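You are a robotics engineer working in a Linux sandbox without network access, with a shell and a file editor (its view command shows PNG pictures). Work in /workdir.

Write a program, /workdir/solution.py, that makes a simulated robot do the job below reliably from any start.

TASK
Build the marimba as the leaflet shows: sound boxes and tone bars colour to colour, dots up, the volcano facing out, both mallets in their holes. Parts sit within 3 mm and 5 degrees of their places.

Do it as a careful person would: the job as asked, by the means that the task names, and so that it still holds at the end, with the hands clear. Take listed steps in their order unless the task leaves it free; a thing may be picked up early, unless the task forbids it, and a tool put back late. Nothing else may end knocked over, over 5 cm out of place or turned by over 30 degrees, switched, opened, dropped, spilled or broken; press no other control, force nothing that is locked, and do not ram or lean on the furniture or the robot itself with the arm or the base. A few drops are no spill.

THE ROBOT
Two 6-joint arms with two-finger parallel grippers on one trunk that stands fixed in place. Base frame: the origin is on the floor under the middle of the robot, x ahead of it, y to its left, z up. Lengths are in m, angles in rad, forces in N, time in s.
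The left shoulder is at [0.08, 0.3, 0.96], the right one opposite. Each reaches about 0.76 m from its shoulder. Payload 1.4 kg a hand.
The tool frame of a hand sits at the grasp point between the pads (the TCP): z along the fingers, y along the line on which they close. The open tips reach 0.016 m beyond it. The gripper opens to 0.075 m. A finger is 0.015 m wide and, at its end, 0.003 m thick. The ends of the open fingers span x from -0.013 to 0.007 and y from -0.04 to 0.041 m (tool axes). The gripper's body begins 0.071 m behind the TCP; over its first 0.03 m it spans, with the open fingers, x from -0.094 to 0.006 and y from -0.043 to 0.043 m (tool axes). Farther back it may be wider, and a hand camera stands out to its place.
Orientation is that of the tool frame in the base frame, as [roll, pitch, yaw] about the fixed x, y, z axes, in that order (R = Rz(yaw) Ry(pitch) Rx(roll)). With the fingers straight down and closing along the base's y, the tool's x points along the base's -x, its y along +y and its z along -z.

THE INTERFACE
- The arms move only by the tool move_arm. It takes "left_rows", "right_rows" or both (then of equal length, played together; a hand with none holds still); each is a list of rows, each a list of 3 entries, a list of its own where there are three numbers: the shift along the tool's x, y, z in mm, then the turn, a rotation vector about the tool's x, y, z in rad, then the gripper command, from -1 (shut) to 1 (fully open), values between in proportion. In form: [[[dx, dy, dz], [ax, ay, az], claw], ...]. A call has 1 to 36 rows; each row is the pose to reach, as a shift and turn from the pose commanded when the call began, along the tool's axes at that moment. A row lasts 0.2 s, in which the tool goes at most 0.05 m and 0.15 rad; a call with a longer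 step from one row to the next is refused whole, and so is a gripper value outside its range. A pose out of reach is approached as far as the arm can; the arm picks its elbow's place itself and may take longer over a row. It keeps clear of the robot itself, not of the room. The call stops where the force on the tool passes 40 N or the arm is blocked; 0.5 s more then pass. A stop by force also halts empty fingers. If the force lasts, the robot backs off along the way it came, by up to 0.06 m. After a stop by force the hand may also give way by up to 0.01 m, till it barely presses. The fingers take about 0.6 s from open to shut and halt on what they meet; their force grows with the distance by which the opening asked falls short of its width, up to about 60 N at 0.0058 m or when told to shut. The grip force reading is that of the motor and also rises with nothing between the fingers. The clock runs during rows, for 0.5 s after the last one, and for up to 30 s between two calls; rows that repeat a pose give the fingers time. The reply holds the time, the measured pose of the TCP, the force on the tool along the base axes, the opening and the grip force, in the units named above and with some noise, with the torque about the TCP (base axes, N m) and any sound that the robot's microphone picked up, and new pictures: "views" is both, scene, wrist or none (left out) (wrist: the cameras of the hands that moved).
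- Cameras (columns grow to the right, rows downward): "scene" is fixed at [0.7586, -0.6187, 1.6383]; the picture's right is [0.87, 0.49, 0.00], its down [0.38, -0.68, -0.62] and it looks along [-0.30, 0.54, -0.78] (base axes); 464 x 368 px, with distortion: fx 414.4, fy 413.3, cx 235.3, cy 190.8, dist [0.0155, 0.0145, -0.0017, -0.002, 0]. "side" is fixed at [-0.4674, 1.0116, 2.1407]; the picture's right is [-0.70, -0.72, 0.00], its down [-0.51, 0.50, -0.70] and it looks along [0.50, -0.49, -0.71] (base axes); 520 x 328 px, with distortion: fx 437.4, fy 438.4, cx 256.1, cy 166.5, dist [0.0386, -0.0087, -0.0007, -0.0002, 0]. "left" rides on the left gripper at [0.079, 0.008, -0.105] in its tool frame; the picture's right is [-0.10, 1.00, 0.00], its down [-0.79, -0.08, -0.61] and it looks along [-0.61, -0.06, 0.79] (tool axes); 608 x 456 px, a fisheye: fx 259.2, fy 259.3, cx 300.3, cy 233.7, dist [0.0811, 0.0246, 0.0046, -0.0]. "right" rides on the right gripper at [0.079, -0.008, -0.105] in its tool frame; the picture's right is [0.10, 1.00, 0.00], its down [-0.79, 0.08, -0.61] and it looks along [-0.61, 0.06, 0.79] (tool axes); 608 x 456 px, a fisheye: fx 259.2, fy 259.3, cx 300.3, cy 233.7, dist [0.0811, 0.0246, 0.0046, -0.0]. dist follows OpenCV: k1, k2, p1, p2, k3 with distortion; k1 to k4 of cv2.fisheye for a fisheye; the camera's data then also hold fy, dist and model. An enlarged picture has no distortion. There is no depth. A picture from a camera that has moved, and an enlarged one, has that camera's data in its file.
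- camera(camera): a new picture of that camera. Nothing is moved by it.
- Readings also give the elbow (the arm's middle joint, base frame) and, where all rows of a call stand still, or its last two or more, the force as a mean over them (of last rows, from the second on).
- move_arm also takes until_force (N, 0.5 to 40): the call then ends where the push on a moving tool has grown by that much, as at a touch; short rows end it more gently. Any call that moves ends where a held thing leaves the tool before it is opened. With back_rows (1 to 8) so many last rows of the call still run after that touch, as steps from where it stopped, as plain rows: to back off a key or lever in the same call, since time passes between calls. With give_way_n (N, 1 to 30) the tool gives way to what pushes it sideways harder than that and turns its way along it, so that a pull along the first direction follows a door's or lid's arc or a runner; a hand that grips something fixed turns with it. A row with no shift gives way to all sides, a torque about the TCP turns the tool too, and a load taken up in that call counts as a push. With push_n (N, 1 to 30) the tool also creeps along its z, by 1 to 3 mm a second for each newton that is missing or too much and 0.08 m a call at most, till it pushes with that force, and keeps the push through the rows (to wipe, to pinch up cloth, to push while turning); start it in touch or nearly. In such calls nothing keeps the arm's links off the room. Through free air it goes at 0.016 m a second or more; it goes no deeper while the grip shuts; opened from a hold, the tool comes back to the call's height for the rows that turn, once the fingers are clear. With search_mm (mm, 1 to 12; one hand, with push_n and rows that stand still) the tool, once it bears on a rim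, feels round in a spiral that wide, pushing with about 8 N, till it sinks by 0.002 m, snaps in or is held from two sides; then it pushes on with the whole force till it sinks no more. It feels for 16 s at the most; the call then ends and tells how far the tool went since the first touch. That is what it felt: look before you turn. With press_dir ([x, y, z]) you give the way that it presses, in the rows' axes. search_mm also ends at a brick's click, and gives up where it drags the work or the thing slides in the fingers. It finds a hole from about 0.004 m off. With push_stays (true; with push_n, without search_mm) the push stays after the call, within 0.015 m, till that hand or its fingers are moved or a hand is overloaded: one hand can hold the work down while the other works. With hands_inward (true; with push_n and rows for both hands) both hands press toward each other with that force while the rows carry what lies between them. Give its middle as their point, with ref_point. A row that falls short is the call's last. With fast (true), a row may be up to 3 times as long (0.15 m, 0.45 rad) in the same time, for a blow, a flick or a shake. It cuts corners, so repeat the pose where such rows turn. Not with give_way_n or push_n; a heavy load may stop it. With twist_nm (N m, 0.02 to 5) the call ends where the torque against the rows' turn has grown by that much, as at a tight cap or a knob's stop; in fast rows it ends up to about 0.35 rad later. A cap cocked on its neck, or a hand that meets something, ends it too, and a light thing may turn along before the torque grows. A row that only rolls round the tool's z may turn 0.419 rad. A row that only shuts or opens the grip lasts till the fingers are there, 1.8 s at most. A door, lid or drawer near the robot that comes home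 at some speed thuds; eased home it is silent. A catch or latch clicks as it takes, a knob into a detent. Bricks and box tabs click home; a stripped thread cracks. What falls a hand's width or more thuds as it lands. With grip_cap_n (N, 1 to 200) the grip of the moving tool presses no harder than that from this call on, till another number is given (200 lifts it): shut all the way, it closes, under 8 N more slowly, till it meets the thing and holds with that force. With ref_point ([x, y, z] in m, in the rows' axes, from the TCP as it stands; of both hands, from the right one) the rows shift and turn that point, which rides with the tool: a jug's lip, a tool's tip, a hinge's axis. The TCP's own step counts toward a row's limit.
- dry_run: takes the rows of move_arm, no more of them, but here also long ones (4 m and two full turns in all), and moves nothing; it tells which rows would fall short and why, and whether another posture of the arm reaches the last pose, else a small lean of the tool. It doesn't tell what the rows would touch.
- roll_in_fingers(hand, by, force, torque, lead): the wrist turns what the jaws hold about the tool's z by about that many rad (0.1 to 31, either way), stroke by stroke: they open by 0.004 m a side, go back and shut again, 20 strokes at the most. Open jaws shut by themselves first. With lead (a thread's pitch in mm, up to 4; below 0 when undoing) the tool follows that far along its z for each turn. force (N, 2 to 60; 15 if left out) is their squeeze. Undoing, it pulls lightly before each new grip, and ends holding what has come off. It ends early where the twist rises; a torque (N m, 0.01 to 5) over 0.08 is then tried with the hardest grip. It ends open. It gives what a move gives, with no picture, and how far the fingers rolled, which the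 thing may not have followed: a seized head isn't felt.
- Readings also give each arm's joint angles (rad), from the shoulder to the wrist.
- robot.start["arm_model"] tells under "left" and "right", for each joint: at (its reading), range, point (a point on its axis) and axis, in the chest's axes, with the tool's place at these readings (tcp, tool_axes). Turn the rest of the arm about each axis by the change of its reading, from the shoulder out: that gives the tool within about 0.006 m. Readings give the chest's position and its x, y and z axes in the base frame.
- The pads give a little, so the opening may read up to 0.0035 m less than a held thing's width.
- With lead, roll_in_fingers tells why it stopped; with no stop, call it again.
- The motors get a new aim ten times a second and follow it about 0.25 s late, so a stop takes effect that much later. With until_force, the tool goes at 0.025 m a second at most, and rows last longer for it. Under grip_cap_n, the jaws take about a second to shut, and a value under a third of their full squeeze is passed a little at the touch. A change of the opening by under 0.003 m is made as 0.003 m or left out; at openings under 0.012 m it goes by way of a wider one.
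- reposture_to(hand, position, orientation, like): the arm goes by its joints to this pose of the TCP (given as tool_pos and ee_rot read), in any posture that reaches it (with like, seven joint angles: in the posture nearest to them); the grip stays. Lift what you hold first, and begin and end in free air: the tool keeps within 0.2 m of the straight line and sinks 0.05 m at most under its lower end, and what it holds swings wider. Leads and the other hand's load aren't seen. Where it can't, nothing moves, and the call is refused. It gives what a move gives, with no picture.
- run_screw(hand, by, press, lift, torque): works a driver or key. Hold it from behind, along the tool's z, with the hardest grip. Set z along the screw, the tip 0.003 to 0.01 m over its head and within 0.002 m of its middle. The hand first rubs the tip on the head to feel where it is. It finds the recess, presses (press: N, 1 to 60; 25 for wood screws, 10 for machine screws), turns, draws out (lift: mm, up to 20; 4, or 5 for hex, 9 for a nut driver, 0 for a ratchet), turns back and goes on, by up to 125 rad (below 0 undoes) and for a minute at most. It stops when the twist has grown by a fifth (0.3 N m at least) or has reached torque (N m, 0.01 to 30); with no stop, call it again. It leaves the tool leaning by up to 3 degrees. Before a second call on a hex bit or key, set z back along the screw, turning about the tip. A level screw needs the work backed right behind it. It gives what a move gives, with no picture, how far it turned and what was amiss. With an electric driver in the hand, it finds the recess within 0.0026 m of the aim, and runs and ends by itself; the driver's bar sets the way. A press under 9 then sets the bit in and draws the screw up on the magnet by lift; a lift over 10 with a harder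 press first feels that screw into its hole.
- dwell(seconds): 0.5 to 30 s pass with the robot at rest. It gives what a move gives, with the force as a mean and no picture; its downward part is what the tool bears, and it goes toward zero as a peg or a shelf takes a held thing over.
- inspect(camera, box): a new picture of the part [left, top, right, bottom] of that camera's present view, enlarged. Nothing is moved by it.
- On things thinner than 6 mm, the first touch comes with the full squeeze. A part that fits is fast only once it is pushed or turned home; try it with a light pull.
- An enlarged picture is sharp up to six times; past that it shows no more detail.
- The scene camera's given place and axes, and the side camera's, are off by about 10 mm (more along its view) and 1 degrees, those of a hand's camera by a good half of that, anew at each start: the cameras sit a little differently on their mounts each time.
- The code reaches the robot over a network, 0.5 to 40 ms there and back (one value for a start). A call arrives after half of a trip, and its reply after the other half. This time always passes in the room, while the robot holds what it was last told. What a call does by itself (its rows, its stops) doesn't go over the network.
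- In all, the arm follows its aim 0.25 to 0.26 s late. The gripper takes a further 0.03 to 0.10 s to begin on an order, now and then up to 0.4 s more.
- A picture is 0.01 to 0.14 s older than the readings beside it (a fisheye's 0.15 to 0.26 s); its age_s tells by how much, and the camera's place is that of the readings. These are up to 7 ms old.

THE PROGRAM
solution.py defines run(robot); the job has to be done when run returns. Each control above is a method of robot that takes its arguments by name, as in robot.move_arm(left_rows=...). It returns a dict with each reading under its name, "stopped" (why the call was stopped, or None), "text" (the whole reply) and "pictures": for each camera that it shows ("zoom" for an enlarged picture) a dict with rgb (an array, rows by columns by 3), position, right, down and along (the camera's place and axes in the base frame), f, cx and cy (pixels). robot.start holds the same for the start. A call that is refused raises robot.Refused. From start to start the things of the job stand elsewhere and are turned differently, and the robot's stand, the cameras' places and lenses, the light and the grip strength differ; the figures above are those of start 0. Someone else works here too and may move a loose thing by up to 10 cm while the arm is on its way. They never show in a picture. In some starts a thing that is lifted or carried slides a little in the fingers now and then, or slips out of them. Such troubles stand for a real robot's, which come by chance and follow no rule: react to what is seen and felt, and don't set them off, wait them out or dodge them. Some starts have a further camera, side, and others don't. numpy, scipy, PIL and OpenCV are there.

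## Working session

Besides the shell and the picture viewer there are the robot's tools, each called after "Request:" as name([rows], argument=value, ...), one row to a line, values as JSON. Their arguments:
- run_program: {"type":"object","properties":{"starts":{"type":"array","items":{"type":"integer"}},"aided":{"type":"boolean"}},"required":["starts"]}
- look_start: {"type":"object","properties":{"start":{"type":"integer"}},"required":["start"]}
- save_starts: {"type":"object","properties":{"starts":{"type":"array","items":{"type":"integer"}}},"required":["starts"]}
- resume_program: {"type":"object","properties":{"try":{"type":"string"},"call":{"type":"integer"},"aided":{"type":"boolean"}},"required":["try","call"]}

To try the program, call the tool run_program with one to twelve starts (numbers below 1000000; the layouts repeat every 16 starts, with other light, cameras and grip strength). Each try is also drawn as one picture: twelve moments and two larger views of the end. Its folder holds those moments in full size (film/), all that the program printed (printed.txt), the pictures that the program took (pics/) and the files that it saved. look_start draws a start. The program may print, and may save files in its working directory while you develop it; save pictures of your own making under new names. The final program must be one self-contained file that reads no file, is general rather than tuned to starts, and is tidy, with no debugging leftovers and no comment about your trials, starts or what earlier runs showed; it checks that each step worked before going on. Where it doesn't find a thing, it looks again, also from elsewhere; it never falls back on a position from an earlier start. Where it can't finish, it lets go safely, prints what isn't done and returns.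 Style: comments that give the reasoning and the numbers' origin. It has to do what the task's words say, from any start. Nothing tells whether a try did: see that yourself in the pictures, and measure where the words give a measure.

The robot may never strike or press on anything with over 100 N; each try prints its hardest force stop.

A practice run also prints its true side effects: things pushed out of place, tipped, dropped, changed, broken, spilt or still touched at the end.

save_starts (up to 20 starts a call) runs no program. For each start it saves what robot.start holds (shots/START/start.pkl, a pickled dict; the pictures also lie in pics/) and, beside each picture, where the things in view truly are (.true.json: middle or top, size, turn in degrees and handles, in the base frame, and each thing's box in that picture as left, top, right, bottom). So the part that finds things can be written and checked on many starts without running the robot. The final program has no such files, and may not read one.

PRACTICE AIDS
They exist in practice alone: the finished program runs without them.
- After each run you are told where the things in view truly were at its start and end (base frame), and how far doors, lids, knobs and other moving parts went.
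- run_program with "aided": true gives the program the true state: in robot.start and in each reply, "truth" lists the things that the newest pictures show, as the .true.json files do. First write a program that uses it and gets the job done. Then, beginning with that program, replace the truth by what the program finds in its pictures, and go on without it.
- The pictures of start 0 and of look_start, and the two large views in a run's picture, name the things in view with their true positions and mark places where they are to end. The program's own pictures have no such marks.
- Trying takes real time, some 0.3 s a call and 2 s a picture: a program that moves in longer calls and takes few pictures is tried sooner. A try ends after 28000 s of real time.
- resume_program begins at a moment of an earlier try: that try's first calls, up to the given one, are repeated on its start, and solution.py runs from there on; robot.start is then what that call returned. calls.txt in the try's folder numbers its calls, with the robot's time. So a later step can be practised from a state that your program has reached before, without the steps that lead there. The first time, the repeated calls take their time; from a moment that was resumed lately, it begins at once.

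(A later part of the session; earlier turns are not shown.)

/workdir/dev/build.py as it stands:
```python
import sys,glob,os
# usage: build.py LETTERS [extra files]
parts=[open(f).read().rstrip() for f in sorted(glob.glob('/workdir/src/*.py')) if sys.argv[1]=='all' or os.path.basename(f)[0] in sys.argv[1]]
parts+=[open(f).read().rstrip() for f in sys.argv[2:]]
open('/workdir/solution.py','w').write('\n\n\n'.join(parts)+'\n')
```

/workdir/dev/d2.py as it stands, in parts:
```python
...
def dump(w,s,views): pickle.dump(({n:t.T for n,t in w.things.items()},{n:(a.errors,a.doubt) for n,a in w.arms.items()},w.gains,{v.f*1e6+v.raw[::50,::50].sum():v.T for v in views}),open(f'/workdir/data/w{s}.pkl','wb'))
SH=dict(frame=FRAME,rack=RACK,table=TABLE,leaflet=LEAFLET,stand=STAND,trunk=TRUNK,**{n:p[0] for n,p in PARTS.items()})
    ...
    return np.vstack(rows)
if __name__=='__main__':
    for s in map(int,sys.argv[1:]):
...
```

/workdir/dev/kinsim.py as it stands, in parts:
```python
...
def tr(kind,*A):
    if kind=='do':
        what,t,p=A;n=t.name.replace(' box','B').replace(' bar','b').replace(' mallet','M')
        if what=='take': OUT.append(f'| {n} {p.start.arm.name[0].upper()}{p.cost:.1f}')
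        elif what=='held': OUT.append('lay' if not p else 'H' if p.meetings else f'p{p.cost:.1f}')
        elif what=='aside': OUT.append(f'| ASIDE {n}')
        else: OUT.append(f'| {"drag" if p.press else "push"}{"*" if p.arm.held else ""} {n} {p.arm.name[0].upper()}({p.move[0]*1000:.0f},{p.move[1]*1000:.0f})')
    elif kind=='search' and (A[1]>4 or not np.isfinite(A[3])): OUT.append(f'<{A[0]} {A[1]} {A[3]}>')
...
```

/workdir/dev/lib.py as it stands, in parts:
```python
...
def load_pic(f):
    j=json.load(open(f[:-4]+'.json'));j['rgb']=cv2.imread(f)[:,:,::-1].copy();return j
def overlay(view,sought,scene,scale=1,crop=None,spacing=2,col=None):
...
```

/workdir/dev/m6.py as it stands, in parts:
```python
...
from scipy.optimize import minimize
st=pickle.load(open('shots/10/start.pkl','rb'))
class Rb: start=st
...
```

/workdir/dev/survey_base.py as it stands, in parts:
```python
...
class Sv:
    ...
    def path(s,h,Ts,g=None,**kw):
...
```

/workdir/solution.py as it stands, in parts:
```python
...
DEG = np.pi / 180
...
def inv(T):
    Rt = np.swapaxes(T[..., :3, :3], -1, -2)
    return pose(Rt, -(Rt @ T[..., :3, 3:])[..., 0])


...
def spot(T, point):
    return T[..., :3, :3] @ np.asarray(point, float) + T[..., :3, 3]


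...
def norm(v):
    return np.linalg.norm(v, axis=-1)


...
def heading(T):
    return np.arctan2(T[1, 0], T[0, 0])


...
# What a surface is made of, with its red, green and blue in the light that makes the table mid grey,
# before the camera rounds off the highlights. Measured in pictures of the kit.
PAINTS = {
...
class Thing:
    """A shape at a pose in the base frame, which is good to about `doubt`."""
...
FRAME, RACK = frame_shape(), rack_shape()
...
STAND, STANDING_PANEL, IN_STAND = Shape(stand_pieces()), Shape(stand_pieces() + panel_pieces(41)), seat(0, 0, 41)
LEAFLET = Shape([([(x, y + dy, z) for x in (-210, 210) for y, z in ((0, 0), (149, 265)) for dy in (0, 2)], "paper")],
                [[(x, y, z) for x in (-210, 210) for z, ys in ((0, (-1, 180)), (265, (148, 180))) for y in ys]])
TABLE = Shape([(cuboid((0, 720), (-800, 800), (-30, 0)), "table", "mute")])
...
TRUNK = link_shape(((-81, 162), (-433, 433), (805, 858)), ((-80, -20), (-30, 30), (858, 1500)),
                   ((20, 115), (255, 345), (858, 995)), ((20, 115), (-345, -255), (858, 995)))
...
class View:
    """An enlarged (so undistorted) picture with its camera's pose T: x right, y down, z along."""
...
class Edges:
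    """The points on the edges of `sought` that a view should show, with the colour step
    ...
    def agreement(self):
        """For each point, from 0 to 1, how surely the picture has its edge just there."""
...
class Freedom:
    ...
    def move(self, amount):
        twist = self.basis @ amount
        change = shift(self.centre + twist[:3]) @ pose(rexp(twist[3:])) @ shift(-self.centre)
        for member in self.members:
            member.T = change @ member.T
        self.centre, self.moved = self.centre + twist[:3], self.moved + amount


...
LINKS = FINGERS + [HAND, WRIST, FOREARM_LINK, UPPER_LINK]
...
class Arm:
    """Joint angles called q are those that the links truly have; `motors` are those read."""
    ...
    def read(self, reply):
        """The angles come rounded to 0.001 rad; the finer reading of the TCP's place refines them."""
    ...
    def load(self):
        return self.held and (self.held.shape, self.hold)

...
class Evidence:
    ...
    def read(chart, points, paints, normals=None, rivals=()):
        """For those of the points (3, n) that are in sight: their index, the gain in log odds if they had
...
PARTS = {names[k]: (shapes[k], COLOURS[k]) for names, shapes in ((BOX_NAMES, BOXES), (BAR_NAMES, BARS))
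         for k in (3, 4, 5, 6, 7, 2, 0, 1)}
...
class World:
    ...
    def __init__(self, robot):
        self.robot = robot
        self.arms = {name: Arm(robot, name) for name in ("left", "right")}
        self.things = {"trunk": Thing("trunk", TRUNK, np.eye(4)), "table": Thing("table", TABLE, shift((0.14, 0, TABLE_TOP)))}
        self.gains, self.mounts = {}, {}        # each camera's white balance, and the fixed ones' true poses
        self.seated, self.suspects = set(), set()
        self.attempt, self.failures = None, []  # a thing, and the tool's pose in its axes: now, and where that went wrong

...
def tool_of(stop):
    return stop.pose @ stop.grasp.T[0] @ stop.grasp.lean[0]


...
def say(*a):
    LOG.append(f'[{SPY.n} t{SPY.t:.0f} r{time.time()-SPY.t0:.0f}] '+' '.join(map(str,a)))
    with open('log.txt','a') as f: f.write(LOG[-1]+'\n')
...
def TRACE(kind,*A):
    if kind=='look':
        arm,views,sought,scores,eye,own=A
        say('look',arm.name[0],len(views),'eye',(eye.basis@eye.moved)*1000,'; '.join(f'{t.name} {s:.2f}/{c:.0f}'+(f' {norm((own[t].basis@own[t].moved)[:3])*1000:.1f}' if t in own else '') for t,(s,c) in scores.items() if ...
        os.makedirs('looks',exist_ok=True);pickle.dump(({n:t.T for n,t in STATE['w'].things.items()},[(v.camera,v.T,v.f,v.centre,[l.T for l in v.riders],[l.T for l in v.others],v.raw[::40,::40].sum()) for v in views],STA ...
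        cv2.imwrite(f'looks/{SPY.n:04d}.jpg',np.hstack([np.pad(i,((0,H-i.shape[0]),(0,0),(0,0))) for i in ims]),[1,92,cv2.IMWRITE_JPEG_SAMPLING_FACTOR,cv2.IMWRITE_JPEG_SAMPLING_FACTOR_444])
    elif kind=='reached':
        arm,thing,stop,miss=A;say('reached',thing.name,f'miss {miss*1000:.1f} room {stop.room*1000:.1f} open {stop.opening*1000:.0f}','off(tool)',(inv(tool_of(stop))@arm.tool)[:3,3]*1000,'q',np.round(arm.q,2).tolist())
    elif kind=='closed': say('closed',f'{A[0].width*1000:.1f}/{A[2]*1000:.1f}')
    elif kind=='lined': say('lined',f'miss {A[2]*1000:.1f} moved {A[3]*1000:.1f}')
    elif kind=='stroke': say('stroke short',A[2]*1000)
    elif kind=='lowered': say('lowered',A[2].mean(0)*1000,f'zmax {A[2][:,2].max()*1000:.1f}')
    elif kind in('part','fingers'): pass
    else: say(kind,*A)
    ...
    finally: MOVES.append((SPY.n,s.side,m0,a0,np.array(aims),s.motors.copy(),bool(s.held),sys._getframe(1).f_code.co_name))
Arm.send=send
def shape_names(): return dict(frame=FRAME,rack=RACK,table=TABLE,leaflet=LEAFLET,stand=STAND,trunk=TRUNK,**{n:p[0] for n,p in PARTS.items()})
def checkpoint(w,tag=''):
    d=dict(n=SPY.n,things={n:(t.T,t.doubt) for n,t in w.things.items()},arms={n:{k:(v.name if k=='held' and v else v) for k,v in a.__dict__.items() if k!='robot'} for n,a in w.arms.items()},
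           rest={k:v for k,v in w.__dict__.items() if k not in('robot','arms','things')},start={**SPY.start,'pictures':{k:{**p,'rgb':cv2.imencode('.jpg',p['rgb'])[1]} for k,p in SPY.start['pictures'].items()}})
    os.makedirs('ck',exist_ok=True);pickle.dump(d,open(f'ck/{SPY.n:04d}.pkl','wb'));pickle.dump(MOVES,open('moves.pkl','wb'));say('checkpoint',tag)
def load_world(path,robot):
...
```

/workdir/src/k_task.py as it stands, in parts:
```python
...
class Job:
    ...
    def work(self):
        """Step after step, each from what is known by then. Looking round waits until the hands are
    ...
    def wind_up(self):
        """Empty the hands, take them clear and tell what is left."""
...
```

```bash
cd /workdir; cat > dev/dbg.py <<'EOF'
import pickle,time,os,sys,traceback,resource
np.set_printoptions(precision=1,suppress=True,linewidth=200)
class Spy:
    def __init__(s,robot,n=0): s.r=robot;s.start=robot.start;s.Refused=robot.Refused;s.n=n;s.t=0;s.t0=time.time();s.inside=0
    def __getattr__(s,n):
        if n.startswith('__'): raise AttributeError(n)
        def call(**kw):
            t=time.time()
            try: r=getattr(s.r,n)(**kw)
            finally: s.n+=1;s.inside+=time.time()-t
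            s.t=r.get('t',s.t)
            snd=[l for l in r.get('text','').splitlines() if 'sound' in l.lower() or 'heard' in l.lower()]
            if snd and 'none' not in snd[0].lower(): say('SOUND',snd[0][:100])
            return r
        return call
SPY=None;MOVES=[];STATE={};BRIEF=[]
def say(*a):
    with open('log.txt','a') as f: f.write(f'[{SPY.n} t{SPY.t:.0f} r{time.time()-SPY.t0:.0f}] '+' '.join(map(str,a))+'\n')
def _overlay(view,sought,scene):
    im=view.raw[:,:,::-1].copy();e=Edges(view,sought,scene,spacing=4,most=900)
    if len(e):
        for u,s,p in zip(e.pixels,e.agreement(),e.plain): im[int(round(u[1])),int(round(u[0]))]=(0,255,0) if s>.5 else (255,128,0) if p else (255,0,255)
    return im
def short(n): return n.replace(' box','B').replace(' bar','b').replace(' mallet','M')
def TRACE(kind,*A):
    if kind=='look':
        arm,views,sought,scores,eye,own,wanted=A;w=STATE['job'].world
        say('look',arm.name[0],len(views),'eye',(eye.basis@eye.moved)*1000,'; '.join(f'{short(t.name)} {s:.2f}/{c:.0f}'+(f' {norm((own[t].basis@own[t].moved)[:3])*1000:.1f}' if t in own else '') for t,(s,c) in scores.items() if s<.5 and c>25 or t in wanted or t.name=='frame'),'SUS '+str(w.suspects) if w.suspects else '')
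        os.makedirs('looks',exist_ok=True);pickle.dump(({n:t.T for n,t in w.things.items()},[(v.camera,v.T,v.f,v.centre,[l.T for l in v.riders],[l.T for l in v.others],v.raw[::40,::40].sum()) for v in views],w.gains),open(f'looks/{SPY.n:04d}.pkl','wb'))
    elif kind=='step': checkpoint(A[0])
    elif kind=='do':
        what,t,p=A;n=short(t.name)
        if what=='take': s=f'| {n} {p.start.arm.name[0].upper()}{p.cost:.1f}'+'h'*len(p.meetings)
        elif what=='held': s='lay' if not p else 'H' if p.meetings else f'p{p.cost:.1f}'
        elif what=='aside': s=f'| ASIDE {n}'
        else: s=f'| {"drag" if p.press else "push"}{"*" if p.arm.held else ""} {n} {p.arm.name[0].upper()}({p.move[0]*1000:.0f},{p.move[1]*1000:.0f})'
        BRIEF.append(s);say('DO',s)
    elif kind=='setback': BRIEF.append(f'!{SPY.n}');say('SETBACK',A[0])
    elif kind=='reached':
        arm,thing,stop,miss=A;say('reached',thing.name,f'miss {miss*1000:.1f} room {stop.room*1000:.1f} open {stop.opening*1000:.0f}','off(tool)',(inv(tool_of(stop))@arm.tool)[:3,3]*1000,'q',np.round(arm.q,2).tolist())
    elif kind=='closed': say('closed',f'{A[0].width*1000:.1f}/{A[2]*1000:.1f}')
    elif kind=='lined': say('lined',f'miss {A[2]*1000:.1f} moved {A[3]*1000:.1f}')
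    elif kind=='stroke': say('stroke short',A[2]*1000)
    elif kind=='lowered': say('lowered',A[2].mean(0)*1000,f'zmax {A[2][:,2].max()*1000:.1f}')
    elif kind=='put': say('put',A[0].name,(A[0].centre-spot(A[1],A[0].shape.middle))*1000,f'{np.degrees(np.arccos(min(A[0].T[2,2],1))):.1f}deg')
    elif kind=='nudged': say('nudged',A[0].name,'went',(A[0].centre-spot(A[1],A[0].shape.middle))*1000,f'{heading(A[0].T@inv(A[1]))/DEG:.0f}deg planned',(spot(A[2],A[0].shape.middle)-spot(A[1],A[0].shape.middle))*1000,f'{heading(A[2]@inv(A[1]))/DEG:.0f}deg')
    elif kind=='doubt': say('doubt',A[0],f'{A[1]:.2f}/{A[2]:.0f} colour {A[3]:.2f}')
    elif kind=='part':
        if 'stocked' in STATE or A[0]>2: say('part',A[0],A[1],f'{A[2]:.2f} {A[3]:.2f}',A[4].centre*1000 if A[4].T is not None else '')
    elif kind=='fingers': pass
    else: say(kind,*A)
_send=Arm.send
def send(s,aims,opening=None,**o):
    m0,a0=s.motors.copy(),s.aim.copy()
    try: return _send(s,aims,opening,**o)
    finally: MOVES.append((SPY.n,s.side,m0,a0,np.array(aims),s.motors.copy(),bool(s.held),sys._getframe(1).f_code.co_name))
Arm.send=send
def shape_names(): return dict(frame=FRAME,rack=RACK,table=TABLE,leaflet=LEAFLET,stand=STAND,trunk=TRUNK,**{n:p[0] for n,p in PARTS.items()})
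def checkpoint(job):
    w=job.world;os.makedirs('ck',exist_ok=True)
    if not os.path.exists('ck/start.pk'): pickle.dump(SPY.start,open('ck/start.pk','wb'))
    if 'frame' in w.things: STATE['stocked']=1
    d=dict(n=SPY.n,things={n:(t.T,t.doubt) for n,t in w.things.items()},arms={n:{k:(v.name if k=='held' and v else v) for k,v in a.__dict__.items() if k!='robot'} for n,a in w.arms.items()},
           rest={k:v for k,v in w.__dict__.items() if k not in('robot','arms','things','attempt','failures')},failures=[(t.name,T) for t,T in w.failures+[w.attempt]*bool(w.attempt and sys._getframe(2).f_locals.get('upset'))],job={k:v for k,v in job.__dict__.items() if k!='world'})
    pickle.dump(d,open(f'ck/{SPY.n:04d}.pkl','wb'));pickle.dump(MOVES,open('moves.pkl','wb'))
def load_job(path,robot):
    d=pickle.load(open(path,'rb'));robot.n=d['n']
    robot.start=pickle.load(open(os.path.dirname(path)+'/start.pk','rb'))
    job=Job(robot);w=job.world;SH=shape_names();w.things={}
    for n,(T,doubt) in d['things'].items(): w.things[n]=Thing(n,SH[n],T);w.things[n].doubt=doubt
    w.__dict__.update(d['rest']);job.__dict__.update(d['job']);w.failures=[(w.things.get(n) or Thing(n,None,None),T) for n,T in d['failures']]
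    for n,a in w.arms.items():
        a.__dict__.update(d['arms'][n]);a.held=w.things[a.held] if a.held else None
    return job
def run(robot):
    global SPY
    SPY=Spy(robot)
    if robot.start['t']>5:
        job=load_job(open('/workdir/resume.txt').read().strip(),SPY);STATE['stocked']=1
    else: job=Job(SPY)
    STATE['job']=job
    try:
        if 'experiment' in globals(): experiment(job)
        else: job.work();job.wind_up()
    except Exception: say(traceback.format_exc());print(traceback.format_exc()[-900:])
    checkpoint(job);say('END',' '.join(BRIEF))
    print(f'{SPY.n} calls, real {time.time()-SPY.t0:.0f}s, in robot {SPY.inside:.0f}s, cpu {time.process_time():.0f}s, {resource.getrusage(0).ru_maxrss//1024}MB')
EOF
cat > dev/rl.py <<'EOF'
from d2 import *
exec(open('/workdir/dev/dbg.py').read().replace('Arm.send=send',''),lib.__dict__)
lib.TRACE=lambda *a:0
np.set_printoptions(precision=2,suppress=True,linewidth=170)
def rundir(run): return glob.glob(f'/workdir/runs/{run}*')[0]
class Fake:
    Refused=Exception
    def __init__(s,run): s.run=run;s.queue=[]
    def inspect(s,camera,box): return {'pictures':{'zoom':load_pic(s.queue.pop(0))}}
def job_at(run,n=None):
    f=sorted(glob.glob(rundir(run)+'/ck/*.pkl'));f=f[-1] if n is None else [x for x in f if int(x[-8:-4])<=n][-1]
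    return lib.load_job(f,Fake(run))
def pic_files(run): return sorted(glob.glob(rundir(run)+'/pics/*zoom*.png'))
_keys={}
def look_at(run,n):
    "things and views of the look that ended at call n"
    T,V,G=pickle.load(open(rundir(run)+f'/looks/{n:04d}.pkl','rb'));SHP=lib.shape_names();things={k:Thing(k,SHP[k],t) for k,t in T.items()};views=[]
    keys=_keys.setdefault(run,{})
    for cam,VT,f,c,R,O,key in V:
        if key not in keys:
            for f in sorted(pic_files(run),key=lambda f:abs(int(os.path.basename(f).split('_')[0])-n)):
                if f not in keys.values(): keys[cv2.imread(f)[::40,::40].sum()]=f
                if key in keys: break
        v=View(load_pic(keys[key]),cam,None,G[cam]);v.T=VT;v.riders=[Thing('robot',s,t) for s,t in zip(LINKS,R)];v.others=[Thing('robot',s,t) for s,t in zip(LINKS*2,O)];views.append(v)
    return things,views
def looks_of(run): return [int(f[-8:-4]) for f in sorted(glob.glob(rundir(run)+'/looks/*.pkl'))]
def show(run,ns,out='/workdir/v/s.png',H=400,names=None,raw=False):
    rows=[]
    for n in ns:
        n=min(looks_of(run),key=lambda k:abs(k-n));things,views=look_at(run,n);sc=list(things.values());so=[t for t in sc if t.name not in('table','trunk','leaflet') and (not names or t.name in names)];ims=[]
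        for v in views:
            k=H/v.size[1];im=cv2.resize(v.raw[:,:,::-1],None,fx=k,fy=k,interpolation=cv2.INTER_AREA) if raw else overlay(v,so,sc,scale=k,spacing=4/k)
            ims.append(np.ascontiguousarray(im[:H]))
        cv2.putText(ims[0],str(n),(5,20),0,.7,(0,255,255),2);rows.append(np.hstack([np.pad(i,((0,H-len(i)),(0,0),(0,0))) for i in ims]))
    W=max(1600,max(r.shape[1] for r in rows));lines=[[]]
    for r in rows:
        if sum(x.shape[1] for x in lines[-1])+r.shape[1]>W: lines.append([])
        lines[-1].append(r)
    lines=[np.hstack(l) for l in lines];W=max(l.shape[1] for l in lines)
    cv2.imwrite(out,np.vstack([np.pad(l,((0,0),(0,W-l.shape[1]),(0,0))) for l in lines]))
if __name__=='__main__':
    a=sys.argv[2:];show(sys.argv[1],[int(x) for x in a if x.isdigit()],raw='raw' in a,H=next((int(x[1:]) for x in a if x[0]=='H'),400))
EOF
python dev/build.py all dev/dbg.py; python -c "
import ast;ast.parse(open('solution.py').read())"; cat /tmp/k0.txt /tmp/k1.txt; ls runs/011_start7/pics | head -5; tail -3 runs/011_start7/calls.txt
```

```text
L0 seated 7 44s sim 389s | yellowB R3.7 H p0.4 | redB R8.3 H p1.9 | greenB L2.3 p0.4 | drag orangeB L(1,68) | drag orangeB L(1,86) !!the left arm has no clear way | drag orangeB L(1,86) | orangeB L4.9 H H p0.4 | blueB R2.4 H p0.4 | pinkB R0.5 p0.4 <teal box 1 inf> | push purpleB L(3,16) | purpleB L2.5 H p0.6 <teal box 1 inf> <teal box 1 inf> !!the teal box can't be reached
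000_left.json
000_left.png
000_right.json
000_right.png
000_scene.json
254 336.7 s inspect
255 336.7 s inspect
256 336.8 s inspect
```

```bash
sleep 420; cat /tmp/k0.txt /tmp/k1.txt | tail -n +2
```

```text
L1 seated 6 138s sim 741s | redB R6.9 H H p0.8 | orangeB L0.5 p0.2 | yellowB R2.6 H p0.3 | drag greenB L(2,52) | drag greenB L(36,13) | greenB R4.2 !!the right arm has no clear way | greenB R5.4 H p0.4 | tealB L2.4 H p0.3 | purpleB R0.4 p0.3 | push blueB R(7,-37) | push blueB R(-9,-13) | push blueB R(1,8) | push blueB R(-1,-8) | push blueB R(1,8) | push blueB R(-1,-8) | push blueB R(1,8) | push blueB R(-1,-8) | push blueB R(1,8) | push blueB R(-1,-8) | push blueB R(1,8) | push blueB R(-1,-8) | push blueB R(1,8) | push blueB R(-1,-8) | push blueB R(1,8) | push blueB R(-1,-8) | push blueB R(1,8) | push blueB R(-1,-8) | push blueB R(1,8) | push blueB R(-1,-8) | push blueB R(1,8) | push blueB R(-1,-8) | push blueB R(1,8) | push blueB R(-1,-8) | push blueB R(1,8) | push blueB R(-1,-8) | push blueB R(1,8) | push blueB R(-1,-8) | push blueB R(-1,-8) | drag blueB R(38,-1) | blueB R6.2 !!the right arm has no clear way | blueB R7.7 !!the right arm has no clear way <blue box 4 inf> | push pinkB R(13,-36) <blue box 4 inf> | push pinkB L(5,-52) | pinkB L5.9 H !!the left arm has no clear way H !!the left arm has no clear way
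L2 seated 2 54s sim 122s | yellowB R5.0 H H p0.9 | greenB L4.8 H p1.2 <frame 2 inf> <orange box 1 inf> <frame 2 inf> <orange box 1 inf> !!the red box can't be reached
L3 seated 19 109s sim 832s | redB R6.0 H p0.4 | orangeB L0.7 p0.4 | yellowB R3.2 H p0.3 | greenB L5.8 H H p0.3 | tealB R3.1 H p0.3 | pinkB L3.1 p2.6 | drag blueB R(14,-35) | drag blueB R(-2,-128) | blueB R2.9 H p0.4 | push purpleB R(8,68) | push purpleB L(6,52) | push purpleB L(10,85) | purpleB L2.3 H p0.4 | panel L1.8 p0.4 | orangeb R2.7 H p0.1 | yellowb L0.9 p0.3 | greenb R3.2 H p0.3 <red bar 4 inf> <red bar 31 10.8> | push redb L(-35,14) | push redb L(-26,5) | push redb L(-52,3) | redb L2.3 p0.3 | tealb L1.1 p0.3 | blueb R1.0 p0.3 | purpleb R0.9 p0.3 | pinkb L2.5 p0.4 | firstM R0.8 p0.2 | secondM R0.8 p0.2
L4 seated 3 9s sim 162s | redB R4.6 H p1.7 | orangeB L3.5 H p1.0 | yellowB L4.5 H p0.9 <green box 1 inf> <green box 1 inf> !!the green box can't be reached
L5 seated 3 12s sim 94s | redB L0.6 p0.3 | orangeB R1.7 p1.1 | greenB L1.0 p0.8 <yellow box 2 inf> <yellow box 2 inf> !!the yellow box can't be reached
L6 seated 19 93s sim 805s | redB L0.7 p0.4 | orangeB L0.6 p0.3 | yellowB R4.6 H p0.9 | greenB R1.1 p0.9 | purpleB R3.1 p2.0 | pinkB R0.4 p0.3 | drag tealB R(-0,-86) | push tealB R(-5,-25) | push tealB R(-14,-35) | push tealB R(-2,-16) | push tealB R(-2,-8) | push tealB R(-2,-8) | push tealB R(-3,-8) | push tealB R(7,4) | push tealB R(-3,-8) | push tealB R(-3,-7) | push tealB R(7,3) | push tealB R(-3,-7) | push tealB R(3,7) | push tealB R(-3,-7) | push tealB R(3,7) | push tealB R(-41,-98) | tealB R2.6 H p0.6 | push blueB R(-11,128) | drag blueB L(0,68) | blueB L2.4 H p0.3 | panel L4.1 p0.6 | redb L0.7 p0.1 | orangeb R1.4 p0.3 | yellowb L0.9 p0.3 | greenb R1.0 p0.4 | tealb L1.0 p0.3 | blueb R0.9 p0.3 |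 purpleb R0.9 p0.3 | pinkb L3.2 H p0.5 | firstM R0.4 p0.2 | secondM R0.4 p0.2
L8 seated 0 8s sim 12s | redB R2.4 H !!the right arm has no clear way H !!the right arm has no clear way H !!the right arm has no clear way H !!the right arm has no clear way H !!the right arm has no clear way
L9 seated 7 198s sim 1017s | redB R3.7 H p0.4 | orangeB R2.2 H p0.3 | yellowB R2.2 H p0.4 | greenB R4.4 H p0.5 | purpleB L5.3 H H p1.0 | pinkB L6.4 H H p0.8 <teal box 4 inf> <blue box 1 inf> <teal box 12 7.6> | drag tealB L(-0,-68) | push tealB R(-13,-22) | push tealB R(-16,-49) | push tealB L(-0,-8) | push tealB R(0,8) | push tealB L(-0,-8) | push tealB R(0,8) | push tealB L(-0,-8) | push tealB R(0,8) | push tealB L(-0,-8) | push tealB R(0,8) | push tealB L(-0,-8) | push tealB R(0,8) | push tealB L(-0,-8) | push tealB R(0,8) | push tealB L(-0,-8) | push tealB R(0,8) | push tealB L(-0,-8) | push tealB R(0,8) | push tealB L(-0,-8) | push tealB R(0,8) | push tealB L(-0,-8) | push tealB R(0,8) | push tealB L(-0,-8) | push tealB R(0,8) | push tealB L(-0,-8) | push tealB R(0,8) | push tealB L(-0,-8) | push tealB R(0,8) | push tealB L(-0,-8) | push tealB L(-0,-8) | push tealB R(-1,-8) | tealB R3.3 !!the right arm has no clear way | tealB R3.6 H p0.6 <blue box 1 inf> <blue box 1 inf> !!the blue box can't be reached
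L10 seated 19 67s sim 758s | orangeB L0.6 p0.3 | drag redB L(48,-119) | redB R3.0 p2.6 | greenB L2.4 H p0.5 | ASIDE pinkB | yellowB R3.7 H p0.6 | tealB L2.3 H p0.6 | blueB R3.1 H p0.6 | purpleB R5.4 H p0.4 | pinkB L1.1 p1.0 | panel L2.3 p0.3 | redb L0.7 p0.1 | orangeb R3.4 H p0.7 | yellowb L0.9 p0.3 | greenb R3.1 H p0.7 | tealb L1.3 p0.6 | purpleb R0.7 p0.1 | pinkb L3.0 H p0.5 | push blueb R(-26,4) | blueb R0.9 p0.3 | firstM R0.9 p0.2 | secondM R0.9 p0.2
L11 seated 19 54s sim 823s | redB R4.8 H p0.4 | orangeB L0.8 p0.6 | yellowB R4.1 H p0.7 | greenB L3.5 H p0.9 | tealB R4.9 H H p1.0 | blueB R5.6 H p0.9 | purpleB R1.0 p0.4 | pinkB L3.4 H p0.8 | push stand L(60,33) | panel L3.6 p0.6 <stand 10 6.6> | drag stand L(-63,26) | push stand L(41,-32) | orangeb R2.5 H p0.1 | yellowb L1.0 p0.3 | greenb R3.1 H p0.3 | push redb L(-20,-16) | redb L1.0 p0.3 | tealb L3.4 H p0.7 | blueb R1.1 p0.3 | purpleb R1.0 p0.3 | pinkb L2.9 H p0.5 | firstM R0.8 p0.2 | secondM R0.4 p0.2
L12 seated 3 10s sim 134s | redB L2.0 p1.7 | yellowB R3.4 H p0.4 | greenB L3.1 H p0.4 <orange box 1 inf> <orange box 1 inf> !!the orange box can't be reached
L13 seated 6 36s sim 317s | redB L0.7 p0.4 | orangeB R3.2 H p0.6 | yellowB L1.4 p0.9 | greenB L3.1 H p0.9 | tealB R2.6 H p0.9 | push blueB L(1,-26) | blueB R6.5 H p0.7 <purple box 1 inf> | drag pinkB R(1,-68) <purple box 1 inf> | drag pinkB R(2,-128) !!the right arm has no clear way <purple box 1 inf> | push pinkB R(-13,-22) <purple box 1 inf> | drag pinkB R(1,-86) | pinkB R4.6 !!the right arm has no clear way | pinkB R5.1 !!the right arm has no clear way | pinkB R6.5 !!the right arm has no clear way | pinkB R6.5 !!the right arm has no clear way
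L14 seated 19 158s sim 870s | redB L0.7 p0.4 | yellowB R6.9 H H p0.4 | push orangeB L(1,68) | orangeB L4.5 H p0.9 | ASIDE blueB | greenB L4.9 !!the left arm has no clear way | greenB L5.9 H p1.0 | tealB R5.1 H p0.7 | blueB L1.0 p0.9 <purple box 4 inf> <pink box 4 inf> <purple box 13 10.3> | push purpleB L(-1,-52) | purpleB L6.3 H !!the right hand can't get at the purple box H !!the right hand can't get at the purple box H H p1.0 <pink box 4 inf> <pink box 35 11.2> | drag pinkB L(-1,-106) | drag pinkB R(-1,-52) | push pinkB R(-3,7) | drag pinkB R(-2,-128) | pinkB R4.5 p2.5 | panel L0.3 p0.2 | redb L0.7 p0.1 | orangeb R3.1 H p0.7 | yellowb L0.9 p0.3 | greenb R1.2 p0.3 | tealb L1.0 p0.3 | blueb R1.4 p0.3 | purpleb R1.2 p0.3 | push pinkb L(-26,-4) | pinkb L2.5 p1.3 | firstM R0.7 p0.2 | secondM L0.9 p0.2
L15 seated 3 17s sim 106s | redB L0.5 p0.2 | orangeB L1.4 p0.6 | yellowB R2.3 H p0.3 <green box 4 inf> <green box 4 inf> !!the green box can't be reached
```

Request:
run_program(starts=[7,11,10])

```text
start 7: the program ran to its end; ended at 1920 s after 1316 calls; force stops 0; side effects: none; picture: runs/015_start7/film.png
truly, at the start (base frame, m): marimba frame middle [0.418, 0.009, 0.82], turned -90.0 degrees; red sound box middle [0.339, -0.261, 0.754], turned -48.0 degrees; red dotted tone bar middle [0.408, 0.37, 0.746], turned -1.0 degrees; orange sound box middle [0.216, 0.071, 0.804], turned -90.0 degrees; orange dotted tone bar middle [0.391, -0.477, 0.746], turned 29.0 degrees; yellow sound box middle [0.304, -0.096, 0.768], turned -76.0 degrees; yellow dotted tone bar middle [0.255, 0.413, 0.746], turned 1.0 degrees; green sound box middle [0.29, 0.241, 0.754], turned -90.0 degrees; green dotted tone bar middle [0.286, -0.344, 0.746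], turned 14.0 degrees; teal sound box middle [0.287, -0.014, 0.754], turned -59.0 degrees; teal dotted tone bar middle [0.672, 0.114, 0.746], turned -4.0 degrees; blue sound box middle [0.216, -0.129, 0.79], turned -90.0 degrees; blue dotted tone bar middle [0.478, -0.3, 0.746], turned -125.0 degrees; purple sound box middle [0.334, 0.325, 0.754], turned -38.0 degrees; purple dotted tone bar middle [0.199, -0.358, 0.746], turned 14.0 degrees; pink sound box middle [0.216, -0.029, 0.783], turned -90.0 degrees
truly, at the end (base frame, m): marimba frame middle [0.418, 0.009, 0.82], turned -90.0 degrees; red sound box middle [0.42, 0.181, 0.818], turned 90.0 degrees; red dotted tone bar middle [0.419, 0.181, 0.89], turned 90.0 degrees; orange sound box middle [0.42, 0.134, 0.821], turned -90.0 degrees; orange dotted tone bar middle [0.421, 0.134, 0.89], turned 90.0 degrees; yellow sound box middle [0.42, 0.088, 0.825], turned -90.0 degrees; yellow dotted tone bar middle [0.42, 0.089, 0.89], turned -90.0 degrees; green sound box middle [0.42, 0.043, 0.828], turned -90.0 degrees; green dotted tone bar middle [0.421, 0.042, 0.89], turned 90.0 degrees; teal sound box middle [0.42, -0.003, 0.832], turned -90.0 degrees; teal dotted tone bar middle [0.419, -0.003, 0.89], turned 90.0 degrees; blue sound box middle [0.42, -0.048, 0.835], turned -90.0 degrees; blue dotted tone bar middle [0.42, -0.05, 0.89], turned -90.0 degrees; purple sound box middle [0.42, -0.096, 0.839], turned -90.0 degrees; purple dotted tone bar middle [0.198, -0.311, 0.746], turned 34.0 degrees; pink sound box middle [0.419, -0.14, 0.842], turned -90.0 degrees
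Setback: the fingers don't get round the teal box.
Setback: from close by the teal box lies otherwise.
Setback: the fingers don't get round the purple bar.
Setback: the fingers don't get round the purple bar.
Setback: the fingers don't get round the purple bar.
Setback: the fingers don't get round the purple bar.
Setback: the fingers don't get round the purple bar.
Setback: the fingers don't get round the purple bar.
Setback: the fingers don't get round the purple bar.
Setback: the purple bar hardly moved.
Setback: the right arm was stopped: stopped in row 21 (right hand): the arm was blocked (hand on something outside); the commanded pose is now the measured one.
Setback: the purple bar hardly moved.
Setback: the purple bar hardly moved.
Setback: the purple bar hardly moved.
Setback: the purple bar hardly moved.
Setback: the purple bar hardly moved.
Setback: the purple bar hardly moved.
Setback: the purple bar isn't where it should be.
Setback: the fingers don't get round the purple bar.
Setback: the fingers don't get round the purple bar.
Setback: the fingers don't get round the purple bar.
Setback: the fingers don't get round the purple bar.
Setback: the fingers don't get round the purple bar.
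Setback: the fingers don't get round the purple bar.
Setback: the purple bar hardly moved.
Setback: the purple bar hardly moved.
Setback: the purple bar hardly moved.
Setback: the purple bar hardly moved.
Setback: the purple bar hardly moved.
Setback: the purple bar hardly moved.
Setback: the purple bar hardly moved.
Setback: the fingers don't get round the purple bar.
Setback: the fingers don't get round the purple bar.
Setback: the fingers don't get round the purple bar.
Setback: the purple bar hardly moved.
Setback: the purple bar hardly moved.
Setback: the purple bar hardly moved.
Setback: the purple bar hardly moved.
Setback: the purple bar hardly moved.
Setback: the purple bar hardly moved.
Not fitted: purple bar, first mallet, second mallet.
1316 calls, real 3760s, in robot 3390s, cpu 366s, 374MB

start 11: the program ran to its end; ended at 734 s after 415 calls; force stops 0; side effects: none; picture: runs/015_start11/film.png
truly, at the start (base frame, m): marimba frame middle [0.594, 0.041, 0.82], turned -93.0 degrees; red sound box middle [0.313, 0.112, 0.754], turned -91.0 degrees; red dotted tone bar middle [0.575, 0.427, 0.746], turned 19.0 degrees; orange sound box middle [0.448, 0.162, 0.773], turned 179.0 degrees; orange dotted tone bar middle [0.558, -0.436, 0.746], turned -37.0 degrees; yellow sound box middle [0.347, -0.215, 0.754], turned 6.0 degrees; yellow dotted tone bar middle [0.371, 0.489, 0.746], turned -3.0 degrees; green sound box middle [0.446, 0.225, 0.754], turned 75.0 degrees; green dotted tone bar middle [0.437, -0.321, 0.746], turned -10.0 degrees; teal sound box middle [0.435, -0.165, 0.754], turned -75.0 degrees; teal dotted tone bar middle [0.495, 0.435, 0.746], turned 3.0 degrees; blue sound box middle [0.447, -0.064,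 0.764], turned 74.0 degrees; blue dotted tone bar middle [0.606, -0.281, 0.746], turned 129.0 degrees; purple sound box middle [0.376, 0.185, 0.787], turned -90.0 degrees; purple dotted tone bar middle [0.348, -0.384, 0.746], turned -159.0 degrees; pink sound box middle [0.441, 0.016, 0.754], turned -98.0 degrees
truly, at the end (base frame, m): marimba frame middle [0.594, 0.041, 0.82], turned -93.0 degrees; red sound box middle [0.604, 0.212, 0.818], turned -93.0 degrees; red dotted tone bar middle [0.575, 0.427, 0.746], turned 19.0 degrees; orange sound box middle [0.602, 0.167, 0.821], turned 87.0 degrees; orange dotted tone bar middle [0.558, -0.436, 0.746], turned -37.0 degrees; yellow sound box middle [0.599, 0.12, 0.825], turned -93.0 degrees; yellow dotted tone bar middle [0.371, 0.489, 0.746], turned -3.0 degrees; green sound box middle [0.598, 0.074, 0.828], turned -92.0 degrees; green dotted tone bar middle [0.437, -0.321, 0.746], turned -10.0 degrees; teal sound box middle [0.596, 0.029, 0.832], turned 87.0 degrees; teal dotted tone bar middle [0.495, 0.435, 0.746], turned 3.0 degrees; blue sound box middle [0.593, -0.017, 0.835], turned 88.0 degrees; blue dotted tone bar middle [0.606, -0.281, 0.746], turned 129.0 degrees; purple sound box middle [0.592, -0.064, 0.839], turned -92.0 degrees; purple dotted tone bar middle [0.348, -0.384, 0.746], turned -159.0 degrees; pink sound box middle [0.503, 0.023, 0.754], turned -87.0 degrees
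Setback: the right arm doesn't reach that far.
Setback: the pink box can't be reached.
Setback: the pink box can't be reached.
Setback: the pink box can't be reached.
Setback: the pink box can't be reached.
Setback: the pink box can't be reached.
Setback: the pink box can't be reached.
Setback: the pink box can't be reached.
Setback: the pink box can't be reached.
Setback: the pink box can't be reached.
Setback: the pink box can't be reached.
Setback: the pink box can't be reached.
Setback: the pink box can't be reached.
Setback: the pink box can't be reached.
Setback: the pink box can't be reached.
Setback: the pink box can't be reached.
Setback: the pink box can't be reached.
Setback: the pink box can't be reached.
Setback: the pink box can't be reached.
Setback: the pink box can't be reached.
Setback: the pink box can't be reached.
Setback: the pink box can't be reached.
Setback: the pink box can't be reached.
Setback: the pink box can't be reached.
Setback: the pink box can't be reached.
Setback: the pink box can't be reached.
Setback: the pink box can't be reached.
Setback: the pink box can't be reached.
Setback: the pink box can't be reached.
Setback: the pink box can't be reached.
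Setback: the pink box can't be reached.
Setback: the pink box can't be reached.
Setback: the pink box can't be reached.
Setback: the pink box can't be reached.
Setback: the pink box can't be reached.
Setback: the pink box can't be reached.
Setback: the pink box can't be reached.
Setback: the pink box can't be reached.
Setback: the pink box can't be reached.
Setback: the pink box can't be reached.
Not fitted: pink box, panel, red bar, orange bar, yellow bar, green bar, teal bar, blue bar, purple bar, pink bar, first mallet, second mallet.
415 calls, real 1687s, in robot 1438s, cpu 226s, 369MB

start 10: the program ran to its end; ended at 3692 s after 2469 calls; force stops 0; side effects: none; picture: runs/015_start10/film.png
truly, at the start (base frame, m): marimba frame middle [0.536, 0.009, 0.82], turned -90.0 degrees; red sound box middle [0.379, 0.189, 0.773], turned 173.0 degrees; red dotted tone bar middle [0.537, 0.414, 0.746], turned 1.0 degrees; orange sound box middle [0.325, 0.085, 0.804], turned -90.0 degrees; orange dotted tone bar middle [0.461, -0.338, 0.746], turned 159.0 degrees; yellow sound box middle [0.397, -0.029, 0.754], turned 77.0 degrees; yellow dotted tone bar middle [0.292, 0.409, 0.746], turned 1.0 degrees; green sound box middle [0.391, 0.291, 0.754], turned -61.0 degrees; green dotted tone bar middle [0.373, -0.336, 0.746], turned 4.0 degrees; teal sound box middle [0.248, 0.049, 0.754], turned 87.0 degrees; teal dotted tone bar middle [0.485, 0.362, 0.746], turned 176.0 degrees; blue sound box middle [0.254, -0.137, 0.754], turned -107.0 degrees; blue dotted tone bar middle [0.597, -0.323, 0.746], turned 171.0 degrees; purple sound box middle [0.266, 0.218, 0.754], turned -91.0 degrees; purple dotted tone bar middle [0.301, -0.411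, 0.746], turned 162.0 degrees; pink sound box middle [0.389, -0.101, 0.767], turned 17.0 degrees
truly, at the end (base frame, m): marimba frame middle [0.536, 0.009, 0.82], turned -90.0 degrees; red sound box middle [0.539, 0.18, 0.818], turned 90.0 degrees; red dotted tone bar middle [0.539, 0.181, 0.89], turned -90.0 degrees; orange sound box middle [0.538, 0.135, 0.821], turned -90.0 degrees; orange dotted tone bar middle [0.538, 0.136, 0.89], turned -90.0 degrees; yellow sound box middle [0.539, 0.089, 0.825], turned 89.0 degrees; yellow dotted tone bar middle [0.292, 0.409, 0.746], turned 1.0 degrees; green sound box middle [0.538, 0.043, 0.828], turned -91.0 degrees; green dotted tone bar middle [0.373, -0.336, 0.746], turned 4.0 degrees; teal sound box middle [0.539, -0.003, 0.832], turned -91.0 degrees; teal dotted tone bar middle [0.485, 0.362, 0.746], turned 176.0 degrees; blue sound box middle [0.538, -0.05, 0.835], turned -90.0 degrees; blue dotted tone bar middle [0.597, -0.323, 0.746], turned 171.0 degrees; purple sound box middle [0.538, -0.095, 0.839], turned -91.0 degrees; purple dotted tone bar middle [0.301, -0.411, 0.746], turned 162.0 degrees; pink sound box middle [0.537, -0.14, 0.842], turned 90.0 degrees
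Setback: from close by the green box lies otherwise.
Setback: from close by the green box lies otherwise.
Setback: the red box isn't in sight.
Setback: the red box isn't in sight.
Setback: the red box isn't in sight.
Setback: the red box isn't in sight.
Setback: the red box isn't in sight.
Setback: the red box isn't in sight.
Setback: the red box isn't in sight.
Setback: the red box isn't in sight.
Setback: the red box isn't in sight.
Setback: the red box isn't in sight.
Setback: the red box isn't in sight.
Setback: the red box isn't in sight.
Setback: the red box isn't in sight.
Setback: the red box isn't in sight.
Setback: the red box isn't in sight.
Setback: the red box isn't in sight.
Setback: the red box isn't in sight.
Setback: the red box isn't in sight.
Setback: the red box isn't in sight.
Setback: the red box isn't in sight.
Setback: the red box isn't in sight.
Setback: the red box isn't in sight.
Setback: the red box isn't in sight.
Setback: the red box isn't in sight.
Setback: the red box isn't in sight.
Setback: the red box isn't in sight.
Setback: the red box isn't in sight.
Setback: the red box isn't in sight.
Setback: the red box isn't in sight.
Setback: the red box isn't in sight.
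Setback: the red box isn't in sight.
Setback: the red box isn't in sight.
Setback: the red box isn't in sight.
Setback: the red box isn't in sight.
Setback: the red box isn't in sight.
Setback: the red box isn't in sight.
Setback: the red box isn't in sight.
Setback: the red box isn't in sight.
Not fitted: red box, yellow bar, green bar, teal bar, blue bar, purple bar, pink bar, first mallet, second mallet.
2469 calls, real 7146s, in robot 6638s, cpu 511s, 391MB
```

```bash
cd /workdir
grep -E "DO|SETBACK|put |reviewed|SOUND|nudged" runs/015_start7/log.txt | cut -c1-150 | head -120
```

```text
[52 t74 r211] DO | redB R1.9
[62 t118 r258] DO p1.2
[83 t147 r315] put red box [-0.3 -0.3  0.5] 0.4deg
[83 t147 r317] DO | orangeB L0.5
[92 t169 r351] DO p0.3
[110 t189 r397] put orange box [-0.6 -0.5  0.4] 0.4deg
[110 t189 r399] DO | yellowB R2.6
[120 t218 r440] DO p0.4
[136 t238 r486] put yellow box [-0.3  0.  -0. ] 0.4deg
[136 t238 r488] DO | greenB L2.3h
[146 t260 r520] DO H
[158 t284 r569] DO p0.3
[188 t313 r634] put green box [0.  0.8 0.4] 0.6deg
[188 t313 r635] DO | blueB R0.4
[197 t330 r664] DO p0.4
[219 t351 r711] put blue box [-0.1  0.9  0.5] 0.5deg
[219 t351 r713] DO | purpleB L2.8h
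[229 t372 r736] DO H
[241 t401 r775] DO p0.4
[265 t424 r816] put purple box [-0.2 -0.1  0.4] 1.1deg
[265 t424 r817] DO | pinkB R0.4
[274 t439 r838] DO p0.4
[293 t458 r886] put pink box [-0.6  0.7  0.5] 0.6deg
[293 t458 r900] DO | drag tealB R(1,-106)
[318 t503 r975] nudged teal box went [ -1.1 -97.2   0. ] 3deg planned [  3.9 -83.3   0. ] -12deg
[318 t503 r983] DO | drag tealB R(1,-128)
[342 t539 r1062] nudged teal box went [  5.1 -28.8   0. ] 13deg planned [   0.6 -101.6    0. ] 0deg
[342 t539 r1063] DO | tealB R4.4h
[351 t557 r1105] SETBACK the fingers don't get round the teal box
[351 t557 r1107] DO | tealB R5.8h
[353 t560 r1112] SETBACK from close by the teal box lies otherwise
[353 t560 r1113] DO | tealB R6.4h
[362 t572 r1144] DO H
[378 t607 r1245] DO p0.6
[400 t632 r1329] put teal box [-0.1  0.   0.3] 0.5deg
[400 t632 r1330] DO | panel L0.4
[406 t646 r1355] DO p0.2
[431 t671 r1448] put panel [0.4 0.  0.1] 0.3deg
[431 t671 r1449] DO | redb L0.7
[439 t686 r1484] DO p0.1
[455 t703 r1542] put red bar [-0.7  0.5 -0. ] 0.5deg
[455 t703 r1543] DO | orangeb R1.0
[465 t722 r1577] DO p0.3
[490 t750 r1666] put orange bar [ 0.9 -0.9 -0. ] 0.4deg
[490 t750 r1667] DO | yellowb L0.9
[500 t772 r1705] DO p0.4
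[519 t793 r1769] put yellow bar [-0.7  0.2  0.2] 0.3deg
[519 t793 r1770] DO | greenb R1.1
[530 t818 r1818] DO p0.3
[554 t842 r1893] put green bar [ 0.4 -0.5 -0.2] 0.3deg
[554 t842 r1894] DO | blueb R1.0
[561 t856 r1919] DO p0.1
[579 t874 r1979] put blue bar [-0.  -1.3  0.1] 0.4deg
[579 t874 r1981] DO | purpleb R4.0h
[589 t893 r2014] SETBACK the fingers don't get round the purple bar
[589 t893 r2016] DO | purpleb R4.9h
[601 t912 r2048] SETBACK the fingers don't get round the purple bar
[601 t912 r2050] DO | purpleb R5.8h
[610 t926 r2074] SETBACK the fingers don't get round the purple bar
[610 t926 r2076] DO | purpleb R6.6h
[619 t942 r2103] SETBACK the fingers don't get round the purple bar
[619 t942 r2104] DO | purpleb R7.3h
[628 t957 r2132] SETBACK the fingers don't get round the purple bar
[628 t957 r2133] DO | purpleb R7.8h
[640 t977 r2163] SETBACK the fingers don't get round the purple bar
[640 t977 r2164] DO | purpleb R9.0h
[650 t991 r2185] SETBACK the fingers don't get round the purple bar
[650 t991 r2188] DO | pinkb L1.1
[661 t1013 r2224] DO p0.2
[684 t1037 r2297] put pink bar [-1.2 -0.4  0.1] 0.3deg
[684 t1037 r2301] DO | push tealb L(5,86)
[706 t1066 r2355] nudged teal bar went [-2.5 81.7  0. ] 5deg planned [ 5.2 86.5  0. ] 0deg
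[706 t1066 r2357] DO | push tealb L(-86,-2)
[728 t1090 r2401] nudged teal bar went [-38.  -2.   0.] 29deg planned [-49.2   1.4   0. ] 31deg
[728 t1090 r2402] DO | tealb L1.0
[738 t1108 r2437] DO p0.4
[758 t1131 r2503] put teal bar [-1.   0.6  0.2] 0.3deg
[758 t1131 r2507] DO | push purpleb R(8,-1)
[779 t1168 r2574] nudged purple bar went [ 0.3  0.4 -0. ] 0deg planned [ 3.9 -0.2  0. ] 3deg
[779 t1168 r2574] SETBACK the purple bar hardly moved
[779 t1168 r2577] DO | push purpleb R(8,-1)
[782 t1179 r2592] SETBACK the right arm was stopped: stopped in row 21 (right hand): the arm was blocked (hand on something outside); the commanded po
[782 t1179 r2596] DO | push purpleb R(2,26)
[798 t1197 r2632] nudged purple bar went [-4.  14.3  0. ] 5deg planned [-1.5 24.2  0. ] 4deg
[798 t1197 r2635] DO | push purpleb R(0,16)
[814 t1211 r2664] nudged purple bar went [0.2 3.2 0. ] 2deg planned [-2.6 15.1  0. ] 2deg
[814 t1211 r2664] SETBACK the purple bar hardly moved
[814 t1211 r2667] DO | push purpleb R(-7,-3)
[830 t1226 r2694] nudged purple bar went [-7.1 -3.2  0. ] 0deg planned [-7.3 -2.9  0. ] 0deg
[830 t1226 r2697] DO | push purpleb R(-3,7)
[847 t1249 r2742] nudged purple bar went [-0.   0.9  0. ] 0deg planned [-2.6  8.   0. ] 0deg
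[847 t1249 r2742] SETBACK the purple bar hardly moved
[847 t1249 r2745] DO | push purpleb R(-6,-5)
[863 t1268 r2780] nudged purple bar went [-1.9 -1.   0. ] 2deg planned [-3.6 -5.   0. ] 3deg
[863 t1268 r2783] DO | push purpleb R(-3,7)
[876 t1284 r2812] nudged purple bar went [-0.8  2.5  0. ] -0deg planned [-3.1  7.7  0. ] -0deg
[876 t1284 r2815] DO | push purpleb R(-3,7)
[889 t1298 r2839] nudged purple bar went [-0.1  1.9  0. ] 0deg planned [-3.1  7.7  0. ] -0deg
[889 t1298 r2839] SETBACK the purple bar hardly moved
[889 t1298 r2842] DO | push purpleb R(-6,-5)
[905 t1314 r2871] nudged purple bar went [-1.5 -1.   0. ] 2deg planned [-3.1 -4.8  0. ] 3deg
[905 t1314 r2874] DO | push purpleb R(-6,-6)
[921 t1329 r2901] nudged purple bar went [-1.9 -1.2  0. ] 2deg planned [-3.  -5.1  0. ] 3deg
[921 t1329 r2904] DO | push purpleb R(-5,-6)
[937 t1347 r2931] nudged purple bar went [-0.3  0.2  0. ] -0deg planned [-5.5 -5.7  0. ] -1deg
[937 t1347 r2931] SETBACK the purple bar hardly moved
[937 t1347 r2934] DO | push purpleb R(-5,-6)
[951 t1369 r2962] nudged purple bar went [-0.7 -0.5  0. ] -0deg planned [-5.8 -5.3  0. ] -0deg
[951 t1369 r2962] SETBACK the purple bar hardly moved
[951 t1369 r2965] DO | push purpleb R(14,7)
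[970 t1387 r2988] nudged purple bar went [0.6 0.7 0. ] -0deg planned [7.4 5.5 0. ] 6deg
[970 t1387 r2988] SETBACK the purple bar hardly moved
[970 t1387 r2991] DO | push purpleb R(-6,-6)
[974 t1393 r2999] SETBACK the purple bar isn't where it should be
[985 t1421 r3032] reviewed ['purple bar'] near missing []
[985 t1421 r3035] DO | purpleb R5.4hh
[995 t1439 r3053] SETBACK the fingers don't get round the purple bar
[995 t1439 r3056] DO | purpleb R5.8hh
[1005 t1454 r3075] SETBACK the fingers don't get round the purple bar
[1005 t1454 r3077] DO | purpleb R6.7hh
```

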